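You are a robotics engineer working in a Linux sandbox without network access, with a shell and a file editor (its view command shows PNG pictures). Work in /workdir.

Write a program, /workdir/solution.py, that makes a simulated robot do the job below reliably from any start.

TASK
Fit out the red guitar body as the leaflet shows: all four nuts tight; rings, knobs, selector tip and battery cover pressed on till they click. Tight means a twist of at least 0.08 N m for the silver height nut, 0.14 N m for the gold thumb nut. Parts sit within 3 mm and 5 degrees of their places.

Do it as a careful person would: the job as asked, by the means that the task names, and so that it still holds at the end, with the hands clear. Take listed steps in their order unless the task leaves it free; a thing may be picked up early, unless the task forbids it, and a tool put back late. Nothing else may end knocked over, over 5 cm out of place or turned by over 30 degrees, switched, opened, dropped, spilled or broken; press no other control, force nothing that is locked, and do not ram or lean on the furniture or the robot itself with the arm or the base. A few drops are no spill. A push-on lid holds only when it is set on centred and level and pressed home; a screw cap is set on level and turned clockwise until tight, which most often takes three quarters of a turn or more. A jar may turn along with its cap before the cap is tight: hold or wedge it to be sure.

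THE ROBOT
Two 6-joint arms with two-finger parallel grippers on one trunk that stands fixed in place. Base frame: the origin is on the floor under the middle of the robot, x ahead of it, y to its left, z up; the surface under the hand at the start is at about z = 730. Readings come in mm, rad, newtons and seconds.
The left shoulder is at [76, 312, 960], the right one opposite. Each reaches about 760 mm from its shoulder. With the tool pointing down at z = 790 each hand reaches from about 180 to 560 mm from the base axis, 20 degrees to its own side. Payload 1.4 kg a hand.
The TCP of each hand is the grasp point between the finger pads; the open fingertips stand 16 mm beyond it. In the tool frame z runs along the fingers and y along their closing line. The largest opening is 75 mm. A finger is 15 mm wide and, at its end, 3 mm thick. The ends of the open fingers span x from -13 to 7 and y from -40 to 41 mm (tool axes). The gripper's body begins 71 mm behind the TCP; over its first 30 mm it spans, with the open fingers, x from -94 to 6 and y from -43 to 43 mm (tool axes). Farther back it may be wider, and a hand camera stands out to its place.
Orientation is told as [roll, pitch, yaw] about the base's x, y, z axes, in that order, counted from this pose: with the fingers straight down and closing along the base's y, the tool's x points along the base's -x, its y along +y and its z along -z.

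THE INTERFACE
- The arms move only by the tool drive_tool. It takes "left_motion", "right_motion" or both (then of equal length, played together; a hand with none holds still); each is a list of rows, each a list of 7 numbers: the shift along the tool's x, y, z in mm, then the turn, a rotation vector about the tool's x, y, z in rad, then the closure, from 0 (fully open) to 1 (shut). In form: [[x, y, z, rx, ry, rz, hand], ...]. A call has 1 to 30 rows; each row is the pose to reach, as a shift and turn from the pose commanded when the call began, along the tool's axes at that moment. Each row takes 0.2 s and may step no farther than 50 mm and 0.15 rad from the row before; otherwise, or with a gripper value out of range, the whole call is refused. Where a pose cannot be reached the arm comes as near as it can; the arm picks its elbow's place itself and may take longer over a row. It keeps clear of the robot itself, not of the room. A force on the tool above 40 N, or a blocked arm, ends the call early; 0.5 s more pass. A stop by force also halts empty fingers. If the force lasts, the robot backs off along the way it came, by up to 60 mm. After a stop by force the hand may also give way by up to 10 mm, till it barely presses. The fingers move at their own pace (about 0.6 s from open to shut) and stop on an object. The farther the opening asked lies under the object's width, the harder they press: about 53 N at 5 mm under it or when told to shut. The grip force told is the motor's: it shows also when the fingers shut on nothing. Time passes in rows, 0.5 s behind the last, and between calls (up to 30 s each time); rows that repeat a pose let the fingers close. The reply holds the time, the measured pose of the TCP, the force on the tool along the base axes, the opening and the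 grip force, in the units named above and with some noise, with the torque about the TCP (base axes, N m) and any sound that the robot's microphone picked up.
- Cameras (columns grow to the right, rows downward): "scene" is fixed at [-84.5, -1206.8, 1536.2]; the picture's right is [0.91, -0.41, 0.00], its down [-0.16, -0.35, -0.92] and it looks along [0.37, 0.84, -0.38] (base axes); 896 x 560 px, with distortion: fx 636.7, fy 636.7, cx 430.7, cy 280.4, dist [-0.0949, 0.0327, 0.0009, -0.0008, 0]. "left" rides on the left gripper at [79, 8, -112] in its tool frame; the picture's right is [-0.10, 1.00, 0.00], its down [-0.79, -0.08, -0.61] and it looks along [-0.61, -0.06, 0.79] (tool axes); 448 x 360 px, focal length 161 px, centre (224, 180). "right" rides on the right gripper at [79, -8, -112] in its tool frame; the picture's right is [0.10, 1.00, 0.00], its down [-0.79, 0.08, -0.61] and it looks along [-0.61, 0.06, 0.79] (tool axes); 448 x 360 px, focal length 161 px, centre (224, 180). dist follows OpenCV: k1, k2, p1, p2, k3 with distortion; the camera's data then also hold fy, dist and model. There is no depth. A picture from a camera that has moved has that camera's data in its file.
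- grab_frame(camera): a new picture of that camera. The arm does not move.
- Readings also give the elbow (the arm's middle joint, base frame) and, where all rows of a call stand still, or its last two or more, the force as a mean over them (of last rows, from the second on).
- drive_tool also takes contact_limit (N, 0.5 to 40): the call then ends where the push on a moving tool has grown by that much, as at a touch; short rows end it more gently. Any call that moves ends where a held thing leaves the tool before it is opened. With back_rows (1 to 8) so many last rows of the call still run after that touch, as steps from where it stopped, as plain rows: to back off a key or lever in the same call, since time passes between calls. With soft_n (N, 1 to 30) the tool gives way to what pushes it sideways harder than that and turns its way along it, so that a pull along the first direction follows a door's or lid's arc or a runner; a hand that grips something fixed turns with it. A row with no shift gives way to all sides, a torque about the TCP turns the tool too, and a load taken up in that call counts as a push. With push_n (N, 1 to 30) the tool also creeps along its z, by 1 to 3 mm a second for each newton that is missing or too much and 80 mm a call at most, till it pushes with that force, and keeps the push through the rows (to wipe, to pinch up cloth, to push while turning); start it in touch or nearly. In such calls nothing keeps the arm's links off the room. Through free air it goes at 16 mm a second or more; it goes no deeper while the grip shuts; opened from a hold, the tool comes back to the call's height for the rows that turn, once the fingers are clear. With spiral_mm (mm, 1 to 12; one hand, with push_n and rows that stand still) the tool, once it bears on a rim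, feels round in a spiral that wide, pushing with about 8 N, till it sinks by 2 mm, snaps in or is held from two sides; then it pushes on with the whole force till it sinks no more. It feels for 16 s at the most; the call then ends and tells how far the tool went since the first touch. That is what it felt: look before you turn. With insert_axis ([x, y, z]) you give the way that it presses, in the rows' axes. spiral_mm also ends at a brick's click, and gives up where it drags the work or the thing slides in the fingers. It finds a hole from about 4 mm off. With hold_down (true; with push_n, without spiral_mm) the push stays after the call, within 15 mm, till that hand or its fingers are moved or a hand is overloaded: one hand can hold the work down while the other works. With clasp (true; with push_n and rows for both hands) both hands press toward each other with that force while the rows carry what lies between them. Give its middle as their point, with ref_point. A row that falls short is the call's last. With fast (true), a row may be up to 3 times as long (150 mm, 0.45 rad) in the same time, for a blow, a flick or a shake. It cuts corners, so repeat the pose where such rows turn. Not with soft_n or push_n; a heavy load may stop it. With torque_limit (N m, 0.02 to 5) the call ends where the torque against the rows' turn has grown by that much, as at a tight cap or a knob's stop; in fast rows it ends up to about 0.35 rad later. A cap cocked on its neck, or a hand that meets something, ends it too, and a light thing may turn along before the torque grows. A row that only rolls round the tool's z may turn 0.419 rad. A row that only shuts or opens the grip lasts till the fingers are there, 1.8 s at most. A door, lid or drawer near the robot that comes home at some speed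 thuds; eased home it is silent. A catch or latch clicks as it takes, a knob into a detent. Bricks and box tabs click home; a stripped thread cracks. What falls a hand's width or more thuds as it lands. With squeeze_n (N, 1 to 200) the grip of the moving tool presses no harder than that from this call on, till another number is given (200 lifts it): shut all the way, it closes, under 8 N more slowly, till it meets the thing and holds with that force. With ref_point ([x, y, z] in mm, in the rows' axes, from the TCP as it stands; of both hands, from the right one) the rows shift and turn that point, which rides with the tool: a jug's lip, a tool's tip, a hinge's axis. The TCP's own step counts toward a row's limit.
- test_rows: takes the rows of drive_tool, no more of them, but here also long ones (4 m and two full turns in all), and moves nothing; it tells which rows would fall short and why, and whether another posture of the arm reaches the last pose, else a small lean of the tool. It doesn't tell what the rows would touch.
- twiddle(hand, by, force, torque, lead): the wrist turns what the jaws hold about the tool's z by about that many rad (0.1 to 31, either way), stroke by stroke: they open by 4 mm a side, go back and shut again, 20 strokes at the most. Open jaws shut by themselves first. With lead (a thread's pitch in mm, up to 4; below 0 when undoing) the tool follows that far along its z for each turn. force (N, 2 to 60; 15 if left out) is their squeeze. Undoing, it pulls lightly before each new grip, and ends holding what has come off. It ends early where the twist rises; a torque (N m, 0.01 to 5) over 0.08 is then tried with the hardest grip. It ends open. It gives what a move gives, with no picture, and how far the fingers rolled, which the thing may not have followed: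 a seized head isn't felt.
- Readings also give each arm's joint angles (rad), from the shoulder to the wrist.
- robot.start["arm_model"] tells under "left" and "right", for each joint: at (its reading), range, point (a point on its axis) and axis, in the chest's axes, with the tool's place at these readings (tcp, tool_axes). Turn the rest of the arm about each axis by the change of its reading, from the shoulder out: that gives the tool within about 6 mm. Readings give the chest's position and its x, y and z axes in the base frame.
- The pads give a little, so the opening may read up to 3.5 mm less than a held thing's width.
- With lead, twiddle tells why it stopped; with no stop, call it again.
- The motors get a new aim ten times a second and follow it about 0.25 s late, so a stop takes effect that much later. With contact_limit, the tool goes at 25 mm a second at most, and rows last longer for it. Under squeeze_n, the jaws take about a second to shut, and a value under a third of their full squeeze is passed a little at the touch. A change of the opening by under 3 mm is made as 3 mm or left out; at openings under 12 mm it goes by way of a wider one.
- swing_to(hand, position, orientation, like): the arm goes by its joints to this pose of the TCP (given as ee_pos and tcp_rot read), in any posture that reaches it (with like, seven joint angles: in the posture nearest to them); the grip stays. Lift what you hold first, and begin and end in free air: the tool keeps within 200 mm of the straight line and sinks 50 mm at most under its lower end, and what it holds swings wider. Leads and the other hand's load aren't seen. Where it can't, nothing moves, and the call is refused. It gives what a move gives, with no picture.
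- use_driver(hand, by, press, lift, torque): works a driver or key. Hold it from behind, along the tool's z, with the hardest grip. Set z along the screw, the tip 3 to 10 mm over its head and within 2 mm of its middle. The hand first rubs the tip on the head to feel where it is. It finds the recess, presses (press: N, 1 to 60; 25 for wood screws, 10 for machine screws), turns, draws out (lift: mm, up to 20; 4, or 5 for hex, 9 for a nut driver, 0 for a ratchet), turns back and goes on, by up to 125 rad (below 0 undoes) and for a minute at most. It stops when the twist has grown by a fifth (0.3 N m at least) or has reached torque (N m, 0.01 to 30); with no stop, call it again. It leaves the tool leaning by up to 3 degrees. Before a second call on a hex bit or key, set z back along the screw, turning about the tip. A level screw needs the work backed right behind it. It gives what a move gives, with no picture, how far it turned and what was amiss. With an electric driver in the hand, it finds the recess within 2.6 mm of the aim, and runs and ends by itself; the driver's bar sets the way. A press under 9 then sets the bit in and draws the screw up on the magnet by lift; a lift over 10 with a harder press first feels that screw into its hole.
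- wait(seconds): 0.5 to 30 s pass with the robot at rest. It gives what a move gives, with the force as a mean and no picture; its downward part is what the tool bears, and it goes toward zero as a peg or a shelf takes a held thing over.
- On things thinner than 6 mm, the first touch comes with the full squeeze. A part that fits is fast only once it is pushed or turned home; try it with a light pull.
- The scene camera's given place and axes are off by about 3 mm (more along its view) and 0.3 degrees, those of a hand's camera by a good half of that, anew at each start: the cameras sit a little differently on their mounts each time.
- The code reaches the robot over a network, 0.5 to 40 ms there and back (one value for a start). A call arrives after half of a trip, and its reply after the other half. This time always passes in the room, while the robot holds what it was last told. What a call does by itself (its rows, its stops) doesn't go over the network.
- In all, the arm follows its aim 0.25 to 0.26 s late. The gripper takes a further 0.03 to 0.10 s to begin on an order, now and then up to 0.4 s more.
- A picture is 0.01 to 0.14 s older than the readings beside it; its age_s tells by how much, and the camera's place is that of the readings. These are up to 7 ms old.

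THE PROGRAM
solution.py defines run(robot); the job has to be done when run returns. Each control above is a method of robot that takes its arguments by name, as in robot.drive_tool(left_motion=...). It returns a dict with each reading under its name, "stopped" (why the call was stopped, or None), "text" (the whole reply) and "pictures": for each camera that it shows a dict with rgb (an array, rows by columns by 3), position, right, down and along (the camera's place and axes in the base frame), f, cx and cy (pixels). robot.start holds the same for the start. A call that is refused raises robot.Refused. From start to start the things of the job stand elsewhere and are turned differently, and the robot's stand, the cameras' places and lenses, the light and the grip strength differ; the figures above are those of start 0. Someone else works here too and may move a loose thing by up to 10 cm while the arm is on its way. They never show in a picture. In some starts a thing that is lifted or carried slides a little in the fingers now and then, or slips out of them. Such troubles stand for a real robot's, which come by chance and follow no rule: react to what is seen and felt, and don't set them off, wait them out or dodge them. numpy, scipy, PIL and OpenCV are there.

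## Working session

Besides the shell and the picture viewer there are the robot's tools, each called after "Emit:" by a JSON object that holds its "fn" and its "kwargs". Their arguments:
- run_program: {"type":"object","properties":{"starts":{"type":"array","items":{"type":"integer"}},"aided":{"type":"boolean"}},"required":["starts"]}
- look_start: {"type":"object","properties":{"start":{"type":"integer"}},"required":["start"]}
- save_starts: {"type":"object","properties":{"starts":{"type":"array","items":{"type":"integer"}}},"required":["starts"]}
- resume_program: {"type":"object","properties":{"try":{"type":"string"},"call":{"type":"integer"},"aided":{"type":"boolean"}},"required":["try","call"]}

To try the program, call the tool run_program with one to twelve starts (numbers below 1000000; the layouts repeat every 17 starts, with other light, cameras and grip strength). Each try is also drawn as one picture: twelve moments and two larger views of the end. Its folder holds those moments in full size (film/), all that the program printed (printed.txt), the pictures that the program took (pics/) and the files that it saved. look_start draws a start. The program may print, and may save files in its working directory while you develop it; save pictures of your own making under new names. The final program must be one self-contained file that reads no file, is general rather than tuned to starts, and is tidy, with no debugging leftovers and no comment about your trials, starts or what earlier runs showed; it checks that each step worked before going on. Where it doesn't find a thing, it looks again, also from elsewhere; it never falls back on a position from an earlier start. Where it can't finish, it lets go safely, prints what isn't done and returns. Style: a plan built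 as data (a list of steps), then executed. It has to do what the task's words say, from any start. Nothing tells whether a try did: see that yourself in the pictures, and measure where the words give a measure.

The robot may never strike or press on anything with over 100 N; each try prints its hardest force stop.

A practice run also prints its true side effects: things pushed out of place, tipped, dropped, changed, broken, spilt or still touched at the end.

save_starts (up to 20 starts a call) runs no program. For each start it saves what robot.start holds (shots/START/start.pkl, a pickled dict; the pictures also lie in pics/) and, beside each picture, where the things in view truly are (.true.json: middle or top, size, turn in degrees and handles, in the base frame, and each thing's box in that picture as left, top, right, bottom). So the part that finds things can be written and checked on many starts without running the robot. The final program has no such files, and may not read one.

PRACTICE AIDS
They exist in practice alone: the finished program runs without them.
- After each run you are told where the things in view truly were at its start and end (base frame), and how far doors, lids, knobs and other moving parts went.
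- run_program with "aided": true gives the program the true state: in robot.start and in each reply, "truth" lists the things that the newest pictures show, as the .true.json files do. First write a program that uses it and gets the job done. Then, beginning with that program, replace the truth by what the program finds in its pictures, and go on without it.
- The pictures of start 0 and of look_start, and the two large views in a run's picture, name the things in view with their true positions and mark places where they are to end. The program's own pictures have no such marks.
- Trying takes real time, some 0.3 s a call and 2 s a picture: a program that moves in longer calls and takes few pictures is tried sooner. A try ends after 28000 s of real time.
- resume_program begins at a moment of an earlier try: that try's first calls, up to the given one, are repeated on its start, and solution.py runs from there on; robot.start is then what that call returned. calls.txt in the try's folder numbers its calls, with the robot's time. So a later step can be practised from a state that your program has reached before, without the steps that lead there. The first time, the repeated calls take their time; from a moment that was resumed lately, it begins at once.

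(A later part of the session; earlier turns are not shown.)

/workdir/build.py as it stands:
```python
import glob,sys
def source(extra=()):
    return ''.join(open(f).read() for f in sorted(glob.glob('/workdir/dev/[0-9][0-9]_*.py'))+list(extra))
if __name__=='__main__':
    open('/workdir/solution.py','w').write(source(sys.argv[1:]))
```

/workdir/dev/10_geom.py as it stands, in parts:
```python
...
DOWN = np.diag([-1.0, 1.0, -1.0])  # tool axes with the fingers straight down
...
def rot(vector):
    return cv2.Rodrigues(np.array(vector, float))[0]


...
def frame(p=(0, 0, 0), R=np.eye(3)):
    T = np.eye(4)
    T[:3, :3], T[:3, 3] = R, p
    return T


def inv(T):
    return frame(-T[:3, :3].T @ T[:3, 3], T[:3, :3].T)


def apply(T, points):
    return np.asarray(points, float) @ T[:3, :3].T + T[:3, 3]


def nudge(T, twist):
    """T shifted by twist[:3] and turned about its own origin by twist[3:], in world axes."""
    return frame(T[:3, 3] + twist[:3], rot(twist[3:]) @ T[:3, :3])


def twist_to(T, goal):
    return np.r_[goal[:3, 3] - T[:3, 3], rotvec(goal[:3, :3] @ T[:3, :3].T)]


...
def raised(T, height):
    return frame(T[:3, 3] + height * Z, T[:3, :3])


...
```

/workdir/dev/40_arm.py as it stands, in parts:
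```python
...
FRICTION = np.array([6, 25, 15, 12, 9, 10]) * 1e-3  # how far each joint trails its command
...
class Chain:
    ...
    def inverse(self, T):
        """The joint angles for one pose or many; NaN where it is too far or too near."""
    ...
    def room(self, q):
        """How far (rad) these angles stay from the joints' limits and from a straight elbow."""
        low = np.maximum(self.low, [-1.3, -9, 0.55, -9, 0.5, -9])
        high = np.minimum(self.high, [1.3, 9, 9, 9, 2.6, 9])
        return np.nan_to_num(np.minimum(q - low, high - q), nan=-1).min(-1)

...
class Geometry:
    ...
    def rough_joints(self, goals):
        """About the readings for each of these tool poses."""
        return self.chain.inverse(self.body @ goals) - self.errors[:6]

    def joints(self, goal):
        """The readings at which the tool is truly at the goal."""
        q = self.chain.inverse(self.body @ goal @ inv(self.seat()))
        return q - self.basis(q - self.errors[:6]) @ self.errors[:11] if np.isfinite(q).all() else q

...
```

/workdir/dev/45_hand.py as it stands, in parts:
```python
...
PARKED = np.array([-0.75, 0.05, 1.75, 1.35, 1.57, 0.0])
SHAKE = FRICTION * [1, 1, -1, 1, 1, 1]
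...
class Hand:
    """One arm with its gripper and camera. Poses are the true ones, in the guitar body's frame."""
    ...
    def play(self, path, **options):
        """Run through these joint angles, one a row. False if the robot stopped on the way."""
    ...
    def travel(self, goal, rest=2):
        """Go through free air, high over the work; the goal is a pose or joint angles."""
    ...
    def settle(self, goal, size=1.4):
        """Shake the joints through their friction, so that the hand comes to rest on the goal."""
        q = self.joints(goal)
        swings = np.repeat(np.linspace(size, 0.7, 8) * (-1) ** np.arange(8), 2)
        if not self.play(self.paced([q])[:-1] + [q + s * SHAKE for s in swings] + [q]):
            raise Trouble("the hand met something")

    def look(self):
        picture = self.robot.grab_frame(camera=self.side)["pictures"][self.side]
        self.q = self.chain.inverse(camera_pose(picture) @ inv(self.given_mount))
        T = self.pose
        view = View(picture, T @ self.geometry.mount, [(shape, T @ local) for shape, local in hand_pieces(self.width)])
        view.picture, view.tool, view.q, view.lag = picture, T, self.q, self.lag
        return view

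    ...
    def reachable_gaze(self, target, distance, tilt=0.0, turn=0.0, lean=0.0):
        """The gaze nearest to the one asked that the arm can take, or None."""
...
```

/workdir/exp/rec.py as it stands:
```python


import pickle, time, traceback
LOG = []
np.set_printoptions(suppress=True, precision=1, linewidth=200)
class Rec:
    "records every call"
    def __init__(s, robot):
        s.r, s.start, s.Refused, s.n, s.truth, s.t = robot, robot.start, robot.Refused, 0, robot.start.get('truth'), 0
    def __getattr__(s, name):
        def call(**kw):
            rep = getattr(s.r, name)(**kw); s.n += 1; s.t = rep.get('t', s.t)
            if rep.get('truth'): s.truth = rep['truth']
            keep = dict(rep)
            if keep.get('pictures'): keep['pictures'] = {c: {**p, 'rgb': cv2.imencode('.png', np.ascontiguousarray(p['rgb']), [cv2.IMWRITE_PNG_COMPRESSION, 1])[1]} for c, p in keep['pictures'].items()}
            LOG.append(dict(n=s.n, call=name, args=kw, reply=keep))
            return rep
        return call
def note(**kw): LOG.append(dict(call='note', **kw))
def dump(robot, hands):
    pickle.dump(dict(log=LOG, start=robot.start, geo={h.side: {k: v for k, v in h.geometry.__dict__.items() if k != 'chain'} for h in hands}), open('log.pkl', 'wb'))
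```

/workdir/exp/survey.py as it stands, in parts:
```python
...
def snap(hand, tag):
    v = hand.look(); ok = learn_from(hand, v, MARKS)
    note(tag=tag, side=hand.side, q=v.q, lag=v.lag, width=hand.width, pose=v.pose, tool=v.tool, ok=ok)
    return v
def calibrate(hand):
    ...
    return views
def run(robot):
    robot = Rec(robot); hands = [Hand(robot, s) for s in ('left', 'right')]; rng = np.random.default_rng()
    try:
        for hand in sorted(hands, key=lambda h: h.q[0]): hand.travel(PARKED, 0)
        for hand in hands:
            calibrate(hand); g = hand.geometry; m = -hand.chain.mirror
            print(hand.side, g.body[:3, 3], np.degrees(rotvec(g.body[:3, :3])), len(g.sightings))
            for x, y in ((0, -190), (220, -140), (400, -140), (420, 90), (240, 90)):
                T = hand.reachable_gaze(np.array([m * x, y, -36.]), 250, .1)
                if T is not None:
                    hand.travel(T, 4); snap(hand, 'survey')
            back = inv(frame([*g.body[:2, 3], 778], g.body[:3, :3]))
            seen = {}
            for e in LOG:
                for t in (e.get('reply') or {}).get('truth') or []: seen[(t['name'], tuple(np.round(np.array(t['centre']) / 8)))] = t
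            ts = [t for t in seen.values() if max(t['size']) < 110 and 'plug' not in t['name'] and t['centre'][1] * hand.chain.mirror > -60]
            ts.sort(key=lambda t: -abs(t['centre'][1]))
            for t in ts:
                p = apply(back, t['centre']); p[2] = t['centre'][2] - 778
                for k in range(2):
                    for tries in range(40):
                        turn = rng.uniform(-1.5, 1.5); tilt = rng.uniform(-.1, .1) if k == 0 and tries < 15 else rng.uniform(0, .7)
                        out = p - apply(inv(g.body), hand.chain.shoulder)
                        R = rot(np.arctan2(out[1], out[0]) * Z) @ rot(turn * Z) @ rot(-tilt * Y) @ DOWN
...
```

View /workdir/tmp/a.png

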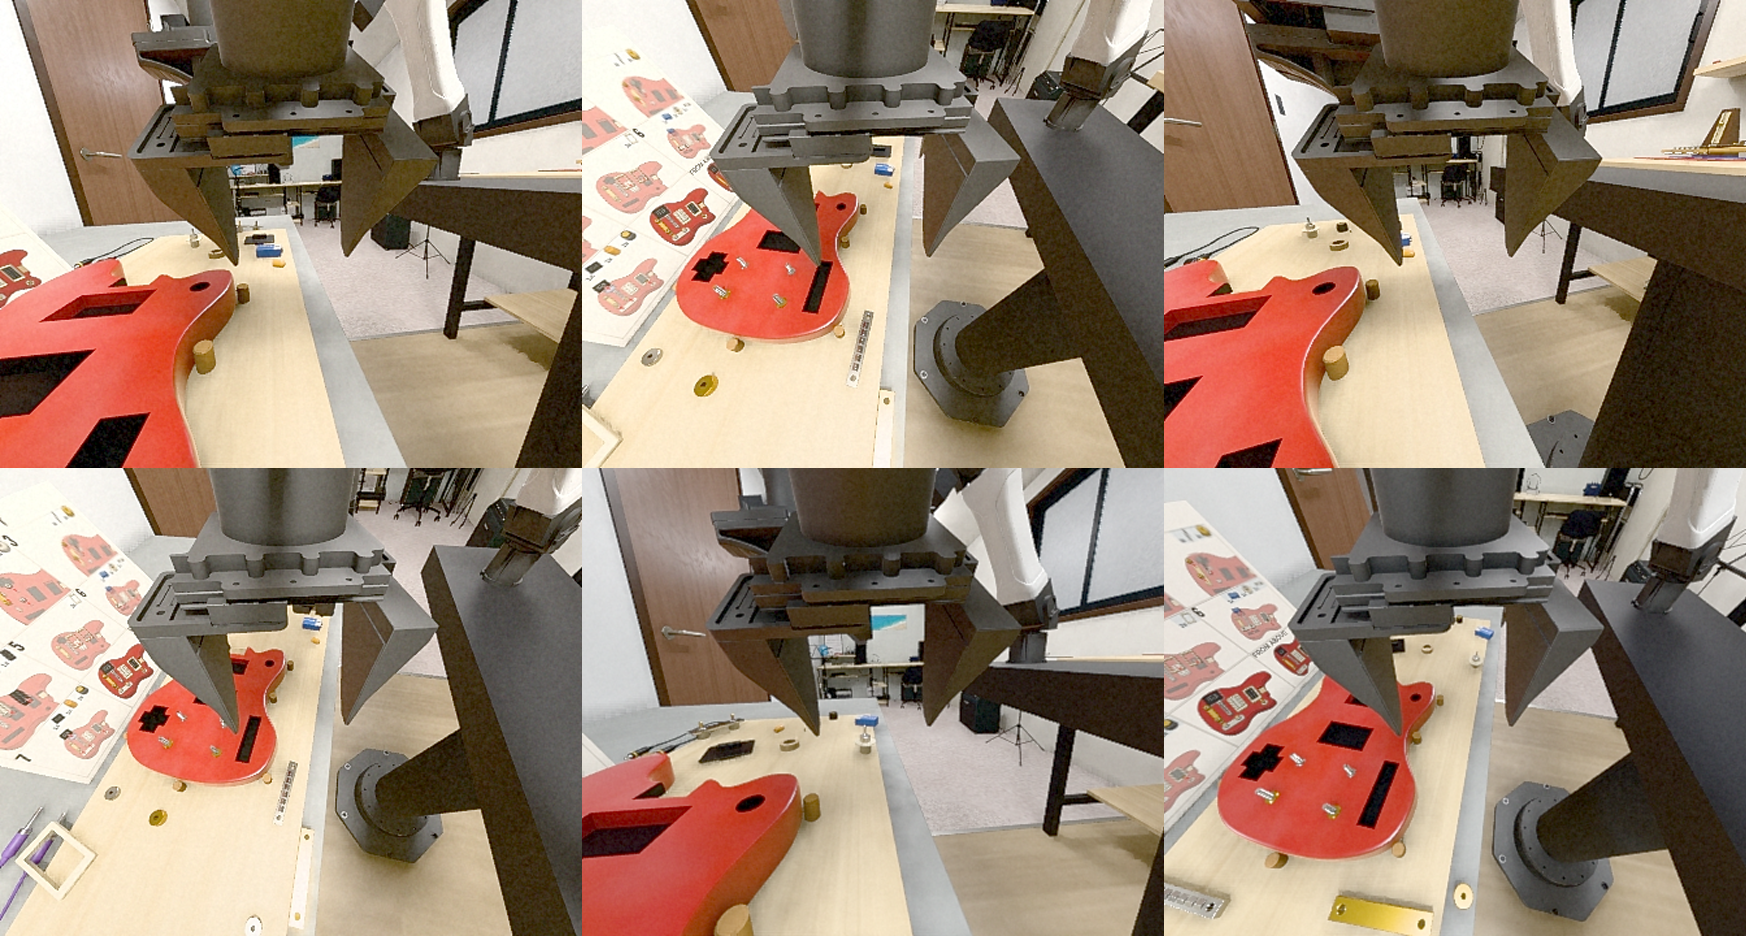

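```bash
cd /workdir && python3 - <<'E'
s=open('/workdir/exp/survey.py').read()
open('/workdir/exp/cal.py','w').write(s[:s.index('def run(robot)')])
open('/workdir/exp/survey.py','w').write(s[s.index('def run(robot)'):].replace("if max(t['size'])","if 'size' in t and max(t['size'])"))
E
cat > exp/glide.py <<'E'
def run(robot):
    robot = Rec(robot); hands = [Hand(robot, s) for s in ('left', 'right')]; rng = np.random.default_rng(1); h, o = hands
    try:
        for hand in sorted(hands, key=lambda h: h.q[0]): hand.travel(PARKED, 0)
        calibrate(h); g = h.geometry
        for x, y in ((-220, -140), (-400, -140)):
            h.travel(h.reachable_gaze(np.array([x, y, -36.]), 250, .1), 4); snap(h, 'survey')
        def tool(p, tilt, turn):
            out = p - apply(inv(g.body), h.chain.shoulder)
            return frame(p, rot(np.arctan2(out[1], out[0]) * Z) @ rot(turn * Z) @ rot(-tilt * Y) @ DOWN)
        for rep in range(7):
            while True:
                T = tool(np.array([rng.uniform(-350, 0), rng.uniform(-150, 60), 80.]), rng.uniform(0, .6), rng.uniform(-1.3, 1.3))
                if .08 < h.chain.room(g.rough_joints(raised(T, 20))) and h.chain.room(g.rough_joints(T)) > .08: break
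            h.travel(raised(T, 20), 0)
            for mode in ('ff', 'd1.0', 'd1.25', 's1.3', 'ffd'):
                A = nudge(raised(T, 20), np.r_[rng.uniform(-2, 2, 2), 0, 0, 0, 0]); h.settle(A); trim = h.aim - h.q
                note(tag='g', mode='settle', err=twist_to(A, h.pose), trim=trim, z=0)
                for B in (raised(A, -5), raised(A, -20)):
                    q0, q1 = h.q, h.joints(B)
                    if mode == 'ff': path = [q + FRICTION * np.clip((q1 - q0) / .002, -1, 1) for q in np.linspace(q0, q1, 5)[1:]]; path += path[-1:] * 2
                    if mode == 'ffd':
                        path = [q + FRICTION * np.clip((q1 - q0) / .002, -1, 1) for q in np.linspace(q0, q1, 5)[1:]]
                        path += [q1 + s * SHAKE for s in np.repeat([1.1, -1., .9, -.8], 2)] + [q1]
                    if mode[0] == 'd':
                        a = float(mode[1:]); amp = np.repeat(np.array([a, -a, a, -a, (2 * a + .7) / 3, -(a + 1.4) / 3]), 2)
                        path = [q0 + (q1 - q0) * min(1, (i + 1) / 7) + s * SHAKE for i, s in enumerate(amp)] + [q1]
                    if mode[0] == 's':
                        amp = np.r_[[2.] * 6, 1.8, 1.6, 1.4, 1.2] * (-1) ** np.arange(10)
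                        path = [q0 + (q1 - q0) * min(1, (i + 1) / 5) + s * SHAKE for i, s in enumerate(amp)] + [q1]
                    h.play([q + trim for q in path]); note(tag='g', mode=mode, err=twist_to(B, h.pose), z=A[2, 3] - B[2, 3], dq=h.q - q1)
        # touch the body with the fingertips, then with the camera
        for p, tilt, turn, w in (((-20, -62, 0), 0.25, 0, 0), ((-20, -62, 0), .6, 0, 0), ((10, 60, 0), .95, -.3, 0), ((10, 60, 0), 1.1, -.3, 0)):
            T = tool(np.array(p, float), tilt, turn); h.opening = w
            T = raised(T, 15 - apply(T, np.array([[7, 0, 16], [105, 8, -95.]]))[:, 2].min())
            h.travel(T); h.settle(T); trim = h.aim - h.q; q1 = h.joints(raised(T, -4)); ff = trim + FRICTION * np.sign(q1 - h.q); zs = []
            for k in range(1, 13):
                h.play([h.joints(raised(T, -3 * k)) + ff]); P = h.pose
                zs.append((round(apply(P, [7, 0, 16])[2], 1), round(apply(P, [79, 8, -112])[2], 1), h.reply['left_ft_force'][2]))
            print(tilt, ' '.join('%g/%g/%g' % z for z in zs)); h.look()
            h.travel(raised(T, 20))
        h.opening = 30.
        h.travel(g.chain.inverse(frame([380, 130, 900], DOWN)))
        o.travel(o.chain.inverse(frame([380, -170, 960], rot(1.2 * X) @ rot(np.pi / 2 * Z) @ DOWN))); o.look()
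        o.travel(o.chain.inverse(frame([330, -150, 920], rot(1.2 * X) @ rot(-np.pi / 2 * Z) @ DOWN))); o.look()
    except Exception:
        traceback.print_exc()
    dump(robot, hands)
E
python3 build.py exp/rec.py exp/cal.py exp/glide.py
```

```text
(no output)
```

Emit:
{"fn": "run_program", "kwargs": {"starts": [9,16]}}

```text
start 9: the program ran to its end; ended at 478 s after 206 calls; force stops 0; side effects: none; picture: runs/011_start9/film.png
truly, at the start (base frame, mm): black guitar pickup middle [436.0, 425.0, 755.0], turned -90.0 degrees; silver guitar pickup middle [439.0, 356.0, 755.0], turned -123.0 degrees; silver guitar bridge middle [505.0, 451.0, 747.0], turned -16.0 degrees; gold tailpiece middle [295.0, 455.0, 748.0], turned 21.0 degrees; silver control plate middle [615.0, -261.0, 754.0], turned 120.0 degrees; pickup selector middle [579.0, -341.0, 763.0], turned 171.0 degrees; blue preamp battery middle [455.0, -304.0, 750.0], turned 83.0 degrees; cream pickup ring middle [604.0, 371.0, 747.0], turned -128.0 degrees; silver height nut middle [282.0, 169.0, 746.0], turned -36.0 degrees; gold thumb nut middle [263.0, 77.0, 740.0], turned -82.0 degrees; silver height nut middle [435.0, 273.0, 746.0], turned -15.0 degrees; gold thumb nut middle [623.0, 240.0, 736.0], turned 94.0 degrees; black control knob middle [337.0, -161.0, 750.0], turned 9.0 degrees; black control knob middle [492.0, -206.0, 750.0], turned 88.0 degrees; orange selector tip middle [455.0, -225.0, 748.0], turned 124.0 degrees; black battery cover middle [405.0, -380.0, 748.0], turned 8.0 degrees
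truly, at the end (base frame, mm): black guitar pickup middle [436.0, 425.0, 755.0], turned -90.0 degrees; silver guitar pickup middle [439.0, 356.0, 755.0], turned -123.0 degrees; silver guitar bridge middle [505.0, 451.0, 747.0], turned -16.0 degrees; gold tailpiece middle [295.0, 455.0, 748.0], turned 21.0 degrees; silver control plate middle [615.0, -261.0, 754.0], turned 120.0 degrees; pickup selector middle [579.0, -341.0, 763.0], turned 171.0 degrees; blue preamp battery middle [455.0, -304.0, 750.0], turned 83.0 degrees; cream pickup ring middle [629.0, 476.0, 742.0], turned -103.0 degrees; cream pickup ring middle [604.0, 371.0, 747.0], turned -128.0 degrees; silver height nut middle [282.0, 169.0, 746.0], turned -36.0 degrees; gold thumb nut middle [263.0, 77.0, 740.0], turned -82.0 degrees; silver height nut middle [435.0, 273.0, 746.0], turned -15.0 degrees; gold thumb nut middle [623.0, 240.0, 736.0], turned 94.0 degrees; black control knob middle [337.0, -161.0, 750.0], turned 9.0 degrees; black control knob middle [492.0, -206.0, 750.0], turned 88.0 degrees; orange selector tip middle [455.0, -225.0, 748.0], turned 124.0 degrees
0.25 10.5/117.3/2.4 9.4/115.6/2.2 6/112.2/2.1 2.1/108.4/2.2 -0.4/105.9/5 -0.5/105.8/5.4 -0.7/105.6/6.3 -0.8/105.5/8.6 -0.8/105.5/9.9 -0.9/105.4/12.5 -1/105.3/13.5 -1.2/105.1/14.8
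0.6 10.3/76.3/3.4 6.3/72.7/2.8 3.6/69.9/4.3 0.9/67.1/2.7 -0.7/65.2/2.8 -1.2/64.1/4.1 -1.2/62.8/8.8 -1.3/61.6/9.5 -1.4/60.4/7.8 -1.7/58.9/7.9 -1.8/57.2/15.8 -2/55.7/16.5
0.95 25/41.5/3.1 20.9/38.5/3.6 16.8/35.1/1.9 14.6/32.5/2.9 13.8/31.1/2.9 9.8/27.4/2 6.8/24.7/2.4 4.3/21.9/2.3 1.1/18.7/2.4 -0.8/16.2/3.4 -1.3/14.6/2.7 -1.3/13.1/3.1
1.1 48.5/43.1/2.2 45.3/40.1/1.4 42.8/37.1/2.7 39.7/34/3 37/31.6/3.1 34/28.3/2.4 31.3/25.9/3.3 28/22.6/2.9 24.7/19.3/2.9 21.9/16.5/2.8 21.5/15.6/4.7 21.2/15.3/7.1

start 16: the program ran to its end; ended at 473 s after 206 calls; force stops 0; side effects: none; picture: runs/011_start16/film.png
truly, at the start (base frame, mm): black guitar pickup middle [414.0, 262.0, 755.0], turned -58.0 degrees; silver guitar pickup middle [436.0, 195.0, 755.0], turned -90.0 degrees; silver guitar bridge middle [549.0, 120.0, 747.0], turned -90.0 degrees; gold tailpiece middle [436.0, 122.0, 748.0], turned -90.0 degrees; silver control plate middle [506.0, -478.0, 758.0], turned -61.0 degrees; pickup selector middle [411.0, -570.0, 746.0], turned -59.0 degrees; blue preamp battery middle [525.0, -355.0, 750.0], turned 22.0 degrees; cream pickup ring middle [605.0, 330.0, 742.0], turned 78.0 degrees; cream pickup ring middle [598.0, 200.0, 746.0], turned -24.0 degrees; silver height nut middle [280.0, 334.0, 734.0], turned 75.0 degrees; gold thumb nut middle [346.0, 218.0, 748.0], turned -21.0 degrees; silver height nut middle [286.0, 115.0, 746.0], turned -169.0 degrees; gold thumb nut middle [284.0, -79.0, 748.0], turned 118.0 degrees; black control knob middle [425.0, -315.0, 750.0], turned -141.0 degrees; black control knob middle [269.0, -418.0, 738.0], turned 18.0 degrees; orange selector tip middle [469.0, -547.0, 736.0], turned -68.0 degrees
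truly, at the end (base frame, mm): black guitar pickup middle [414.0, 262.0, 755.0], turned -58.0 degrees; silver guitar pickup middle [436.0, 195.0, 755.0], turned -90.0 degrees; silver guitar bridge middle [549.0, 120.0, 747.0], turned -90.0 degrees; gold tailpiece middle [436.0, 122.0, 748.0], turned -90.0 degrees; silver control plate middle [506.0, -478.0, 758.0], turned -61.0 degrees; pickup selector middle [411.0, -570.0, 746.0], turned -59.0 degrees; blue preamp battery middle [525.0, -355.0, 750.0], turned 22.0 degrees; cream pickup ring middle [605.0, 330.0, 742.0], turned 78.0 degrees; cream pickup ring middle [598.0, 200.0, 746.0], turned -24.0 degrees; silver height nut middle [280.0, 334.0, 734.0], turned 75.0 degrees; gold thumb nut middle [346.0, 218.0, 748.0], turned -21.0 degrees; silver height nut middle [286.0, 115.0, 746.0], turned -169.0 degrees; gold thumb nut middle [284.0, -79.0, 748.0], turned 118.0 degrees; black control knob middle [269.0, -418.0, 738.0], turned 18.0 degrees; orange selector tip middle [469.0, -547.0, 736.0], turned -68.0 degrees; black battery cover middle [378.0, -429.0, 751.0], turned 154.0 degrees
0.25 10.8/117.9/0.1 10.6/117.1/0 10.4/116.1/0.3 7/113/-0.2 6.9/112.4/-0.6 6.9/111.9/0.7 5.4/109.7/0.3 4.6/108.4/1.4 1/105.1/1.6 0.8/104.9/2.8 0.6/104.7/2.9 0.6/104.7/4.9
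0.6 12.2/77.8/-1.2 12.8/77.1/-0.5 13.2/76.8/-0.2 11.9/75/0.2 10.7/73.5/-0.4 11.2/72.9/0.5 11.8/72.5/1.8 11.9/71.8/1.9 11.3/70.7/2.5 10.5/69.3/3 7.4/66.4/2.4 4.2/63.2/2
0.95 24.6/41.7/-2.5 25.6/41.7/-1.7 27/42.1/-1.5 28/42.1/0.1 28.8/42.4/-0.7 29.4/42.2/0.2 30.9/42.4/1.3 31.8/42.6/1 32.1/42.3/1.9 33.2/42.4/1.5 33.4/41.6/3 28.2/36.8/1.9
1.1 54.7/47.1/2.5 50.6/43.7/2.4 49.5/42.1/1.4 46.7/39/2.4 45/37.1/3.1 43.2/35/2.5 38.5/30.5/2.7 36.1/27.9/2.4 32.7/24.7/2.7 30.9/22.6/3 29.8/20.8/2.8 25.2/16.5/2.8
```

```bash
cd /workdir && ls -la && wc -l dev/* exp/* *.py && cat build.py
```

```text
total 112
drwxr-xr-x  9 agent agent  4096 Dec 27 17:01 .
drwxr-xr-x 22 root  root   4096 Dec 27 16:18 ..
-rw-r--r--  1 agent agent   234 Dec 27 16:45 build.py
drwxr-xr-x  2 agent agent  4096 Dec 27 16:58 dev
drwxr-xr-x  2 agent agent  4096 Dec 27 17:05 exp
-rw-r--r--  1 agent agent  3045 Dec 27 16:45 lib.py
-rw-r--r--  1 agent agent  1935 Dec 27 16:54 off.py
drwxr-xr-x  2 agent agent  4096 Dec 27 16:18 pics
-rw-r--r--  1 agent agent   229 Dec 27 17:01 rl.py
drwxr-xr-x 25 agent agent  4096 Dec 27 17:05 runs
drwxr-xr-x 19 agent agent  4096 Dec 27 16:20 shots
-rw-r--r--  1 agent agent 41595 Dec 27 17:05 solution.py
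drwxr-xr-x  3 agent agent  4096 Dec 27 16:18 start0
drwxr-xr-x  2 agent agent  4096 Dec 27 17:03 tmp
-rw-r--r--  1 agent agent  1980 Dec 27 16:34 tools.py
-rw-r--r--  1 agent agent   583 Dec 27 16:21 truthlist.py
   194 dev/10_geom.py
   138 dev/20_shapes.py
   122 dev/30_fit.py
   162 dev/40_arm.py
   129 dev/45_hand.py
    59 dev/50_body.py
    28 dev/base0.py
    73 dev/base1.py
    25 dev/kin0.py
    15 exp/cal.py
    48 exp/glide.py
    21 exp/rec.py
    36 exp/survey.py
     5 build.py
    43 lib.py
    32 off.py
     7 rl.py
   888 solution.py
    34 tools.py
    15 truthlist.py
  2074 total
import glob,sys
def source(extra=()):
    return ''.join(open(f).read() for f in sorted(glob.glob('/workdir/dev/[0-9][0-9]_*.py'))+list(extra))
if __name__=='__main__':
    open('/workdir/solution.py','w').write(source(sys.argv[1:]))
```

```bash
cd /workdir && cat dev/10_geom.py dev/20_shapes.py
```

```text
import base64
import contextlib
import zlib
from dataclasses import dataclass, field

import cv2
import numpy as np
from scipy.spatial import ConvexHull

# ---------------------------------------------------------------- geometry

X, Y, Z = np.eye(3)
DOWN = np.diag([-1.0, 1.0, -1.0])  # tool axes with the fingers straight down


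def unit(v):
    return v / (np.linalg.norm(v, axis=-1, keepdims=True) + 1e-12)


def cross(a, b):
    i, j = [1, 2, 0], [2, 0, 1]
    return a[..., i] * b[..., j] - a[..., j] * b[..., i]


def rot(vector):
    return cv2.Rodrigues(np.array(vector, float))[0]


def rotvec(R):
    return cv2.Rodrigues(np.ascontiguousarray(R, float))[0].ravel()


def frame(p=(0, 0, 0), R=np.eye(3)):
    T = np.eye(4)
    T[:3, :3], T[:3, 3] = R, p
    return T


def inv(T):
    return frame(-T[:3, :3].T @ T[:3, 3], T[:3, :3].T)


def apply(T, points):
    return np.asarray(points, float) @ T[:3, :3].T + T[:3, 3]


def nudge(T, twist):
    """T shifted by twist[:3] and turned about its own origin by twist[3:], in world axes."""
    return frame(T[:3, 3] + twist[:3], rot(twist[3:]) @ T[:3, :3])


def twist_to(T, goal):
    return np.r_[goal[:3, 3] - T[:3, 3], rotvec(goal[:3, :3] @ T[:3, :3].T)]


def carry(origin, other):
    """The matrix that turns a twist about one origin into the same motion about another."""
    M = np.eye(6)
    M[:3, 3:] = cross(np.eye(3), other - origin).T
    return M


def raised(T, height):
    return frame(T[:3, 3] + height * Z, T[:3, :3])


def angle(a, b):
    return float(np.arccos(np.clip(unit(a) @ unit(b), -1, 1)))


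def turn_onto(a, b):
    """The least rotation that takes direction a to direction b."""
    axis = cross(a, b)
    if np.linalg.norm(axis) < 1e-9:
        axis = cross(a, X if abs(a[0]) < 0.9 else Y)
    return rot(unit(axis) * angle(a, b))


def spread(shift, turn):
    """A diagonal pose covariance from standard deviations in mm and rad."""
    return np.diag(np.r_[np.broadcast_to(shift, 3), np.broadcast_to(turn, 3)] ** 2.0)


def circle(r, x=0.0, y=0.0, n=24):
    t = np.arange(n) * 2 * np.pi / n
    return np.c_[x + r * np.cos(t), y + r * np.sin(t)]


def rectangle(length, width, x=0.0, y=0.0, corner=0.0):
    signs = np.array([[1, 1], [-1, 1], [-1, -1], [1, -1]])
    centres = signs * [length / 2 - corner, width / 2 - corner] + [x, y]
    if not corner:
        return centres
    t = np.arange(4)[:, None] * np.pi / 2 + np.linspace(0, np.pi / 2, 4)
    return (centres[:, None] + corner * np.stack([np.cos(t), np.sin(t)], -1)).reshape(-1, 2)


def at_height(outline, z):
    return np.c_[outline, np.full(len(outline), float(z))]


class Solid:
    """A convex body: its corners and its bounding planes."""

    def __init__(self, points):
        self.hull = ConvexHull(points)
        self.corners = np.asarray(points, float)[self.hull.vertices]
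        self.planes = np.unique(self.hull.equations.round(5), axis=0)

    def blocks(self, points, eye):
        """Which lines of sight from the eye to these points pass through the body."""
        a = points @ self.planes[:, :3].T + self.planes[:, 3]
        b = (self.planes[:, :3] @ eye + self.planes[:, 3]) - a
        t = -a / np.where(np.abs(b) < 1e-9, 1e-9, b)
        enter = np.where(b < 0, t, 0).max(1)
        leave = np.where(b >= 0, t, 1).min(1)
        return (leave - enter) * np.linalg.norm(eye - points, axis=1) > 0.5

    def gap(self, points):
        """A lower bound of each point's distance from the body; negative inside."""
        return (points @ self.planes[:, :3].T + self.planes[:, 3]).max(-1)


class Shape:
    """Convex solids, and samples along the edges that a picture of them may show.

    A sample is a row: point, direction, the normals of the two faces, whether it shows
    only as an outline, weight, and whether it is a pocket's rim (dark inside).
    """

    def __init__(self, step=2.5):
        self.step, self.solids, self.edges = step, [], np.zeros((0, 15))

    def line(self, a, b, n1, n2, smooth=False, weight=1.0, rim=False):
        length = np.linalg.norm(b - a)
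        n = max(1, round(length / self.step))
        points = a + (b - a) * ((np.arange(n) + 0.5) / n)[:, None]
        rest = np.r_[unit(b - a), n1, n2, smooth, weight * length / n / self.step, rim]
        self.edges = np.vstack([self.edges, np.c_[points, np.tile(rest, (n, 1))]])
        return self

    def solid(self, *layers, weight=1.0):
        """Add the convex hull of (outline, height) layers."""
        body = Solid(np.vstack([at_height(*layer) for layer in layers]))
        self.solids.append(body)
        hull = body.hull
        for i, j in np.ndindex(hull.neighbors.shape):
            k = hull.neighbors[i, j]
            n1, n2 = hull.equations[i, :3], hull.equations[k, :3]
            if weight and k > i and n1 @ n2 < 0.9999:
                a, b = hull.points[np.delete(hull.simplices[i], j)]
                self.line(a, b, n1, n2, n1 @ n2 > 0.6, weight)
        return self

    def prism(self, outline, low, high, weight=1.0):
        return self.solid((outline, low), (outline, high), weight=weight)

    def lathe(self, *profile, x=0.0, y=0.0, weight=1.0):
        """Add a turned body from (radius, height) pairs."""
        n = 24 if max(r for r, _ in profile) > 4 else 12
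        return self.solid(*[(circle(r, x, y, n), z) for r, z in profile], weight=weight)

    def mark(self, outline, z, side=1, weight=1.0, rim=False):
        """Add a closed line on a face that looks up (side 1) or down (side -1)."""
        points = at_height(outline, z)
        for a, b in zip(points, np.roll(points, -1, 0)):
            self.line(a, b, side * Z, side * Z, False, weight, rim)
        return self

    def corners(self):
        return np.vstack([body.corners for body in self.solids])

    def blocks(self, points, eye):
        hidden = np.zeros(len(points), bool)
        for body in self.solids:
            hidden |= body.blocks(points, eye)
        return hidden

    def gap(self, points):
        return np.min([body.gap(points) for body in self.solids], 0)

    def seen_from(self, eye):
        """The edge samples that an eye at this place in the shape's own frame can see."""
        e = self.edges
        sight = unit(eye - e[:, :3])
        f1, f2 = (sight * e[:, 6:9]).sum(1), (sight * e[:, 9:12]).sum(1)
        e = e[np.where(e[:, 12] > 0, f1 * f2 < 0, np.maximum(f1, f2) > 0.12)]
        return e[~self.blocks(e[:, :3] + 0.1 * (e[:, 6:9] + e[:, 9:12]), eye)]

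    def outline_only(self):
        shape = Shape()
        shape.edges = self.edges
        return shape


# ---------------------------------------------------------------- the things of the job (mm)

TABLE_Z, BOARD_Z, BODY_Z = 730.0, 742.0, 778.0


def pickup_shape(dx=9.0, dy=10.4, r=2.3, bevel=1.0, corner=2.0):
    side, face = rectangle(38, 70, corner=corner), rectangle(38 - 2 * bevel, 70 - 2 * bevel, corner=1.0)
    shape = Shape().solid((side, -13), (side, 13 - bevel), (face, 13))
    shape.mark(rectangle(38 - bevel, 70 - bevel), 13.2, weight=0.5)
    for x in (-dx, dx):
        for y in (np.arange(6) - 2.5) * dy:
            shape.mark(circle(r, x, y, 6), 13.2, weight=0.6)
    return shape


def bridge_shape(top=5.0, y=37.0, r=3.2):
    shape = Shape().prism(rectangle(14, 92), -5, top)
    return shape.mark(circle(r, 0, y, 10), top).mark(circle(r, 0, -y, 10), top)


def tailpiece_shape(y=41.0, r=3.5):
    shape = Shape().prism(rectangle(18, 102), -6.5, 6.5)
    return shape.mark(circle(r, 0, y, 10), 6.5).mark(circle(r, 0, -y, 10), 6.5)


def plate_shape(low=-2.0, high=1.0, corner=11.0, x=28.0, pot=9.5, shaft=3.0, neck=14.0):
    shape = Shape().prism(rectangle(92, 30, corner=corner), low, high)
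    for side in (-x, x):
        shape.lathe((pot - 1.5, -16.5), (pot, -15), (pot, low), x=side, weight=0.5)
        shape.lathe((shaft, high), (shaft, neck), (1, 16.5), x=side, weight=1.5)
    return shape


def selector_shape(body=8.0, low=-7.0, high=-5.0, collar=8.0, top=4.0, lever=2.0):
    shape = Shape(2).lathe((body, -21), (body, low), weight=0.6).lathe((16, low), (16, high))
    return shape.lathe((collar, high), (collar, top)).lathe((lever, top), (lever, 19.5), (0.7, 21), weight=1.5)


def battery_shape(a=-24.0, b=24.0, w=26.0):
    return Shape().prism(rectangle(b - a, w, (a + b) / 2), -8.5, 8.5)


def ring_shape(a=39.0, b=71.0, length=52.0, width=92.0):
    outer, inner = rectangle(length, width), rectangle(a, b)
    shape = Shape()
    shape.edges = Shape().prism(outer, -4, 4).mark(inner, 4).mark(inner, -4).edges
    for i in range(4):
        shape.prism(np.array([outer[i - 1], outer[i], inner[i], inner[i - 1]]), -4, 4, weight=0)
    return shape


def nut_shape(r=10.0, half=4.0, bore=2.8):
    shape = Shape(2).lathe((r, -half), (r, half))
    return shape.mark(circle(bore, n=10), half).mark(circle(bore, n=10), -half, -1)


def knob_shape(r=10.5, r2=10.0, shoulder=6.0, top=8.8, cap=7.8):
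    shape = Shape(2).lathe((r, -8.5), (r2, shoulder), (top, 8.5))
    return shape.mark(circle(cap), 8.5, weight=1.5).mark(circle(3.2, n=10), -8.5, -1, weight=0.3)


def tip_shape(r=6.0, r2=5.7, z=4.0, bore=2.2):
    dome = [(r2 * np.cos(t), z + (9.5 - z) * np.sin(t)) for t in (0, 0.45, 0.9, 1.35)]
    return Shape(1.5).lathe((r, -9.5), *dome).mark(circle(bore, n=10), -9.5, -1)


def cover_shape(low=-4.0, high=-1.0, corner=4.0, length=32.0, width=11.0):
    shape = Shape().prism(rectangle(66, 58, corner=corner), low, high)
    return shape.prism(rectangle(length, width), high, 9, weight=0.4)


def finger_shape(side):
    """One finger about the TCP, with its inner face at y = 0, and the outline that the camera sees."""
    def section(front, back, outer, outer_back):
        return np.array([[front, 0], [front, outer], [back, outer_back], [back, 0]]) * [1, side]
    waist = (section(7, -22, 5.2, 3), -7)
    shape = Shape(2).solid((section(7, -5, 2, 2), 15.5), waist, weight=0)
    shape.solid(waist, (section(8, -80, 26, 12), -64), weight=0)
    facing = unit(np.array([0.6, 0, -0.8]))
    for nodes in ([[8.1, 0.7, 13.7], [6.8, 4.2, 3.5], [6.8, 5.2, -7.5], [7.7, 20.4, -47.5]],
                  [[-3.7, -0.4, 13.7], [-17, -0.4, -1.5], [-49.5, 1.9, -37.5]]):
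        nodes = np.array(nodes) * [1, side, 1]
        for a, b in zip(nodes, nodes[1:]):
            shape.line(a, b, facing, facing)
    return shape


FINGERS = {side: finger_shape(side) for side in (-1, 1)}
PALM = Shape().prism(rectangle(104, 96, -42), -101, -60, weight=0).lathe((34, -240), (34, -101), x=-44, weight=0)


def hand_pieces(width):
    return [(FINGERS[side], frame([0, side * width / 2, 0])) for side in (-1, 1)] + [(PALM, np.eye(4))]


# The guitar body's frame lies in its top face, with x toward the neck.
OUTLINE = np.array([
    (-170, 0), (-167, 35), (-160, 66), (-144, 97), (-119, 118), (-91, 126), (-56, 124), (-35, 114), (-10, 97),
    (10, 90), (30, 88), (50, 93), (81, 104), (116, 108), (147, 102), (167, 90), (172, 77), (162, 60), (131, 50),
    (111, 35), (106, 19), (106, -22), (94, -48), (107, -73), (107, -94), (93, -106), (71, -109), (40, -100),
    (15, -90), (-5, -87), (-30, -92), (-56, -106), (-81, -123), (-111, -126), (-137, -117), (-154, -97),
    (-165, -63), (-169, -30)], float)
BOARD = rectangle(850, 330, 3.2, -20.1)
TAIL_X, TAIL_Y, TAIL_TOP = -126.5, 41.0, 28.0
BRIDGE_X, BRIDGE_Y, BRIDGE_TOP = -79.3, 37.0, 24.0
PICKUP_X = (-28.5, 47.6)
PLATE_AT, BATTERY_AT, SELECTOR_AT = (-94.0, -83.1), (-88.5, 88.0), (65.7, -78.2)


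def pocket_shapes():
    corner = np.array([[49.5, 27.4], [21.2, 27.4], [21.2, 48]]) / 2
    half = np.vstack([corner, corner[::-1] * [-1, 1]])
    outlines = {"silver pickup": rectangle(38.9, 70.9, PICKUP_X[0]), "black pickup": rectangle(38.9, 70.9, PICKUP_X[1]),
                "plate": rectangle(79.2, 21.7, *PLATE_AT), "battery": np.vstack([half, -half]) + BATTERY_AT,
                "selector": circle(9.5, *SELECTOR_AT, 16)}
    return {name: Shape(3).mark(outline, 0, rim=True) for name, outline in outlines.items()}


def body_shape():
    shape, depth = Shape(), BOARD_Z - BODY_Z
    x, y = OUTLINE.T
    for part in (x <= -30, (x >= -35) & (x <= 50), (x >= 30) & (y > 0), (x >= 40) & (x <= 107) & (y < 95)):
        shape.prism(OUTLINE[part], depth, -0.5, weight=0)
    return shape


def posts_shape():
    shape = Shape(2)
    for x, y, top in ((TAIL_X, TAIL_Y, TAIL_TOP), (BRIDGE_X, BRIDGE_Y, BRIDGE_TOP)):
        for side in (-1, 1):
            shape.lathe((2.1, 0), (2.1, top - 3), (0.5, top), x=x, y=side * y)
    return shape


POCKETS, BODY, POSTS = pocket_shapes(), body_shape(), posts_shape()
BOARD_EDGE = Shape(10).mark(BOARD, BOARD_Z - BODY_Z, weight=0.7)
BOARD_EDGE.solids = BODY.solids
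```

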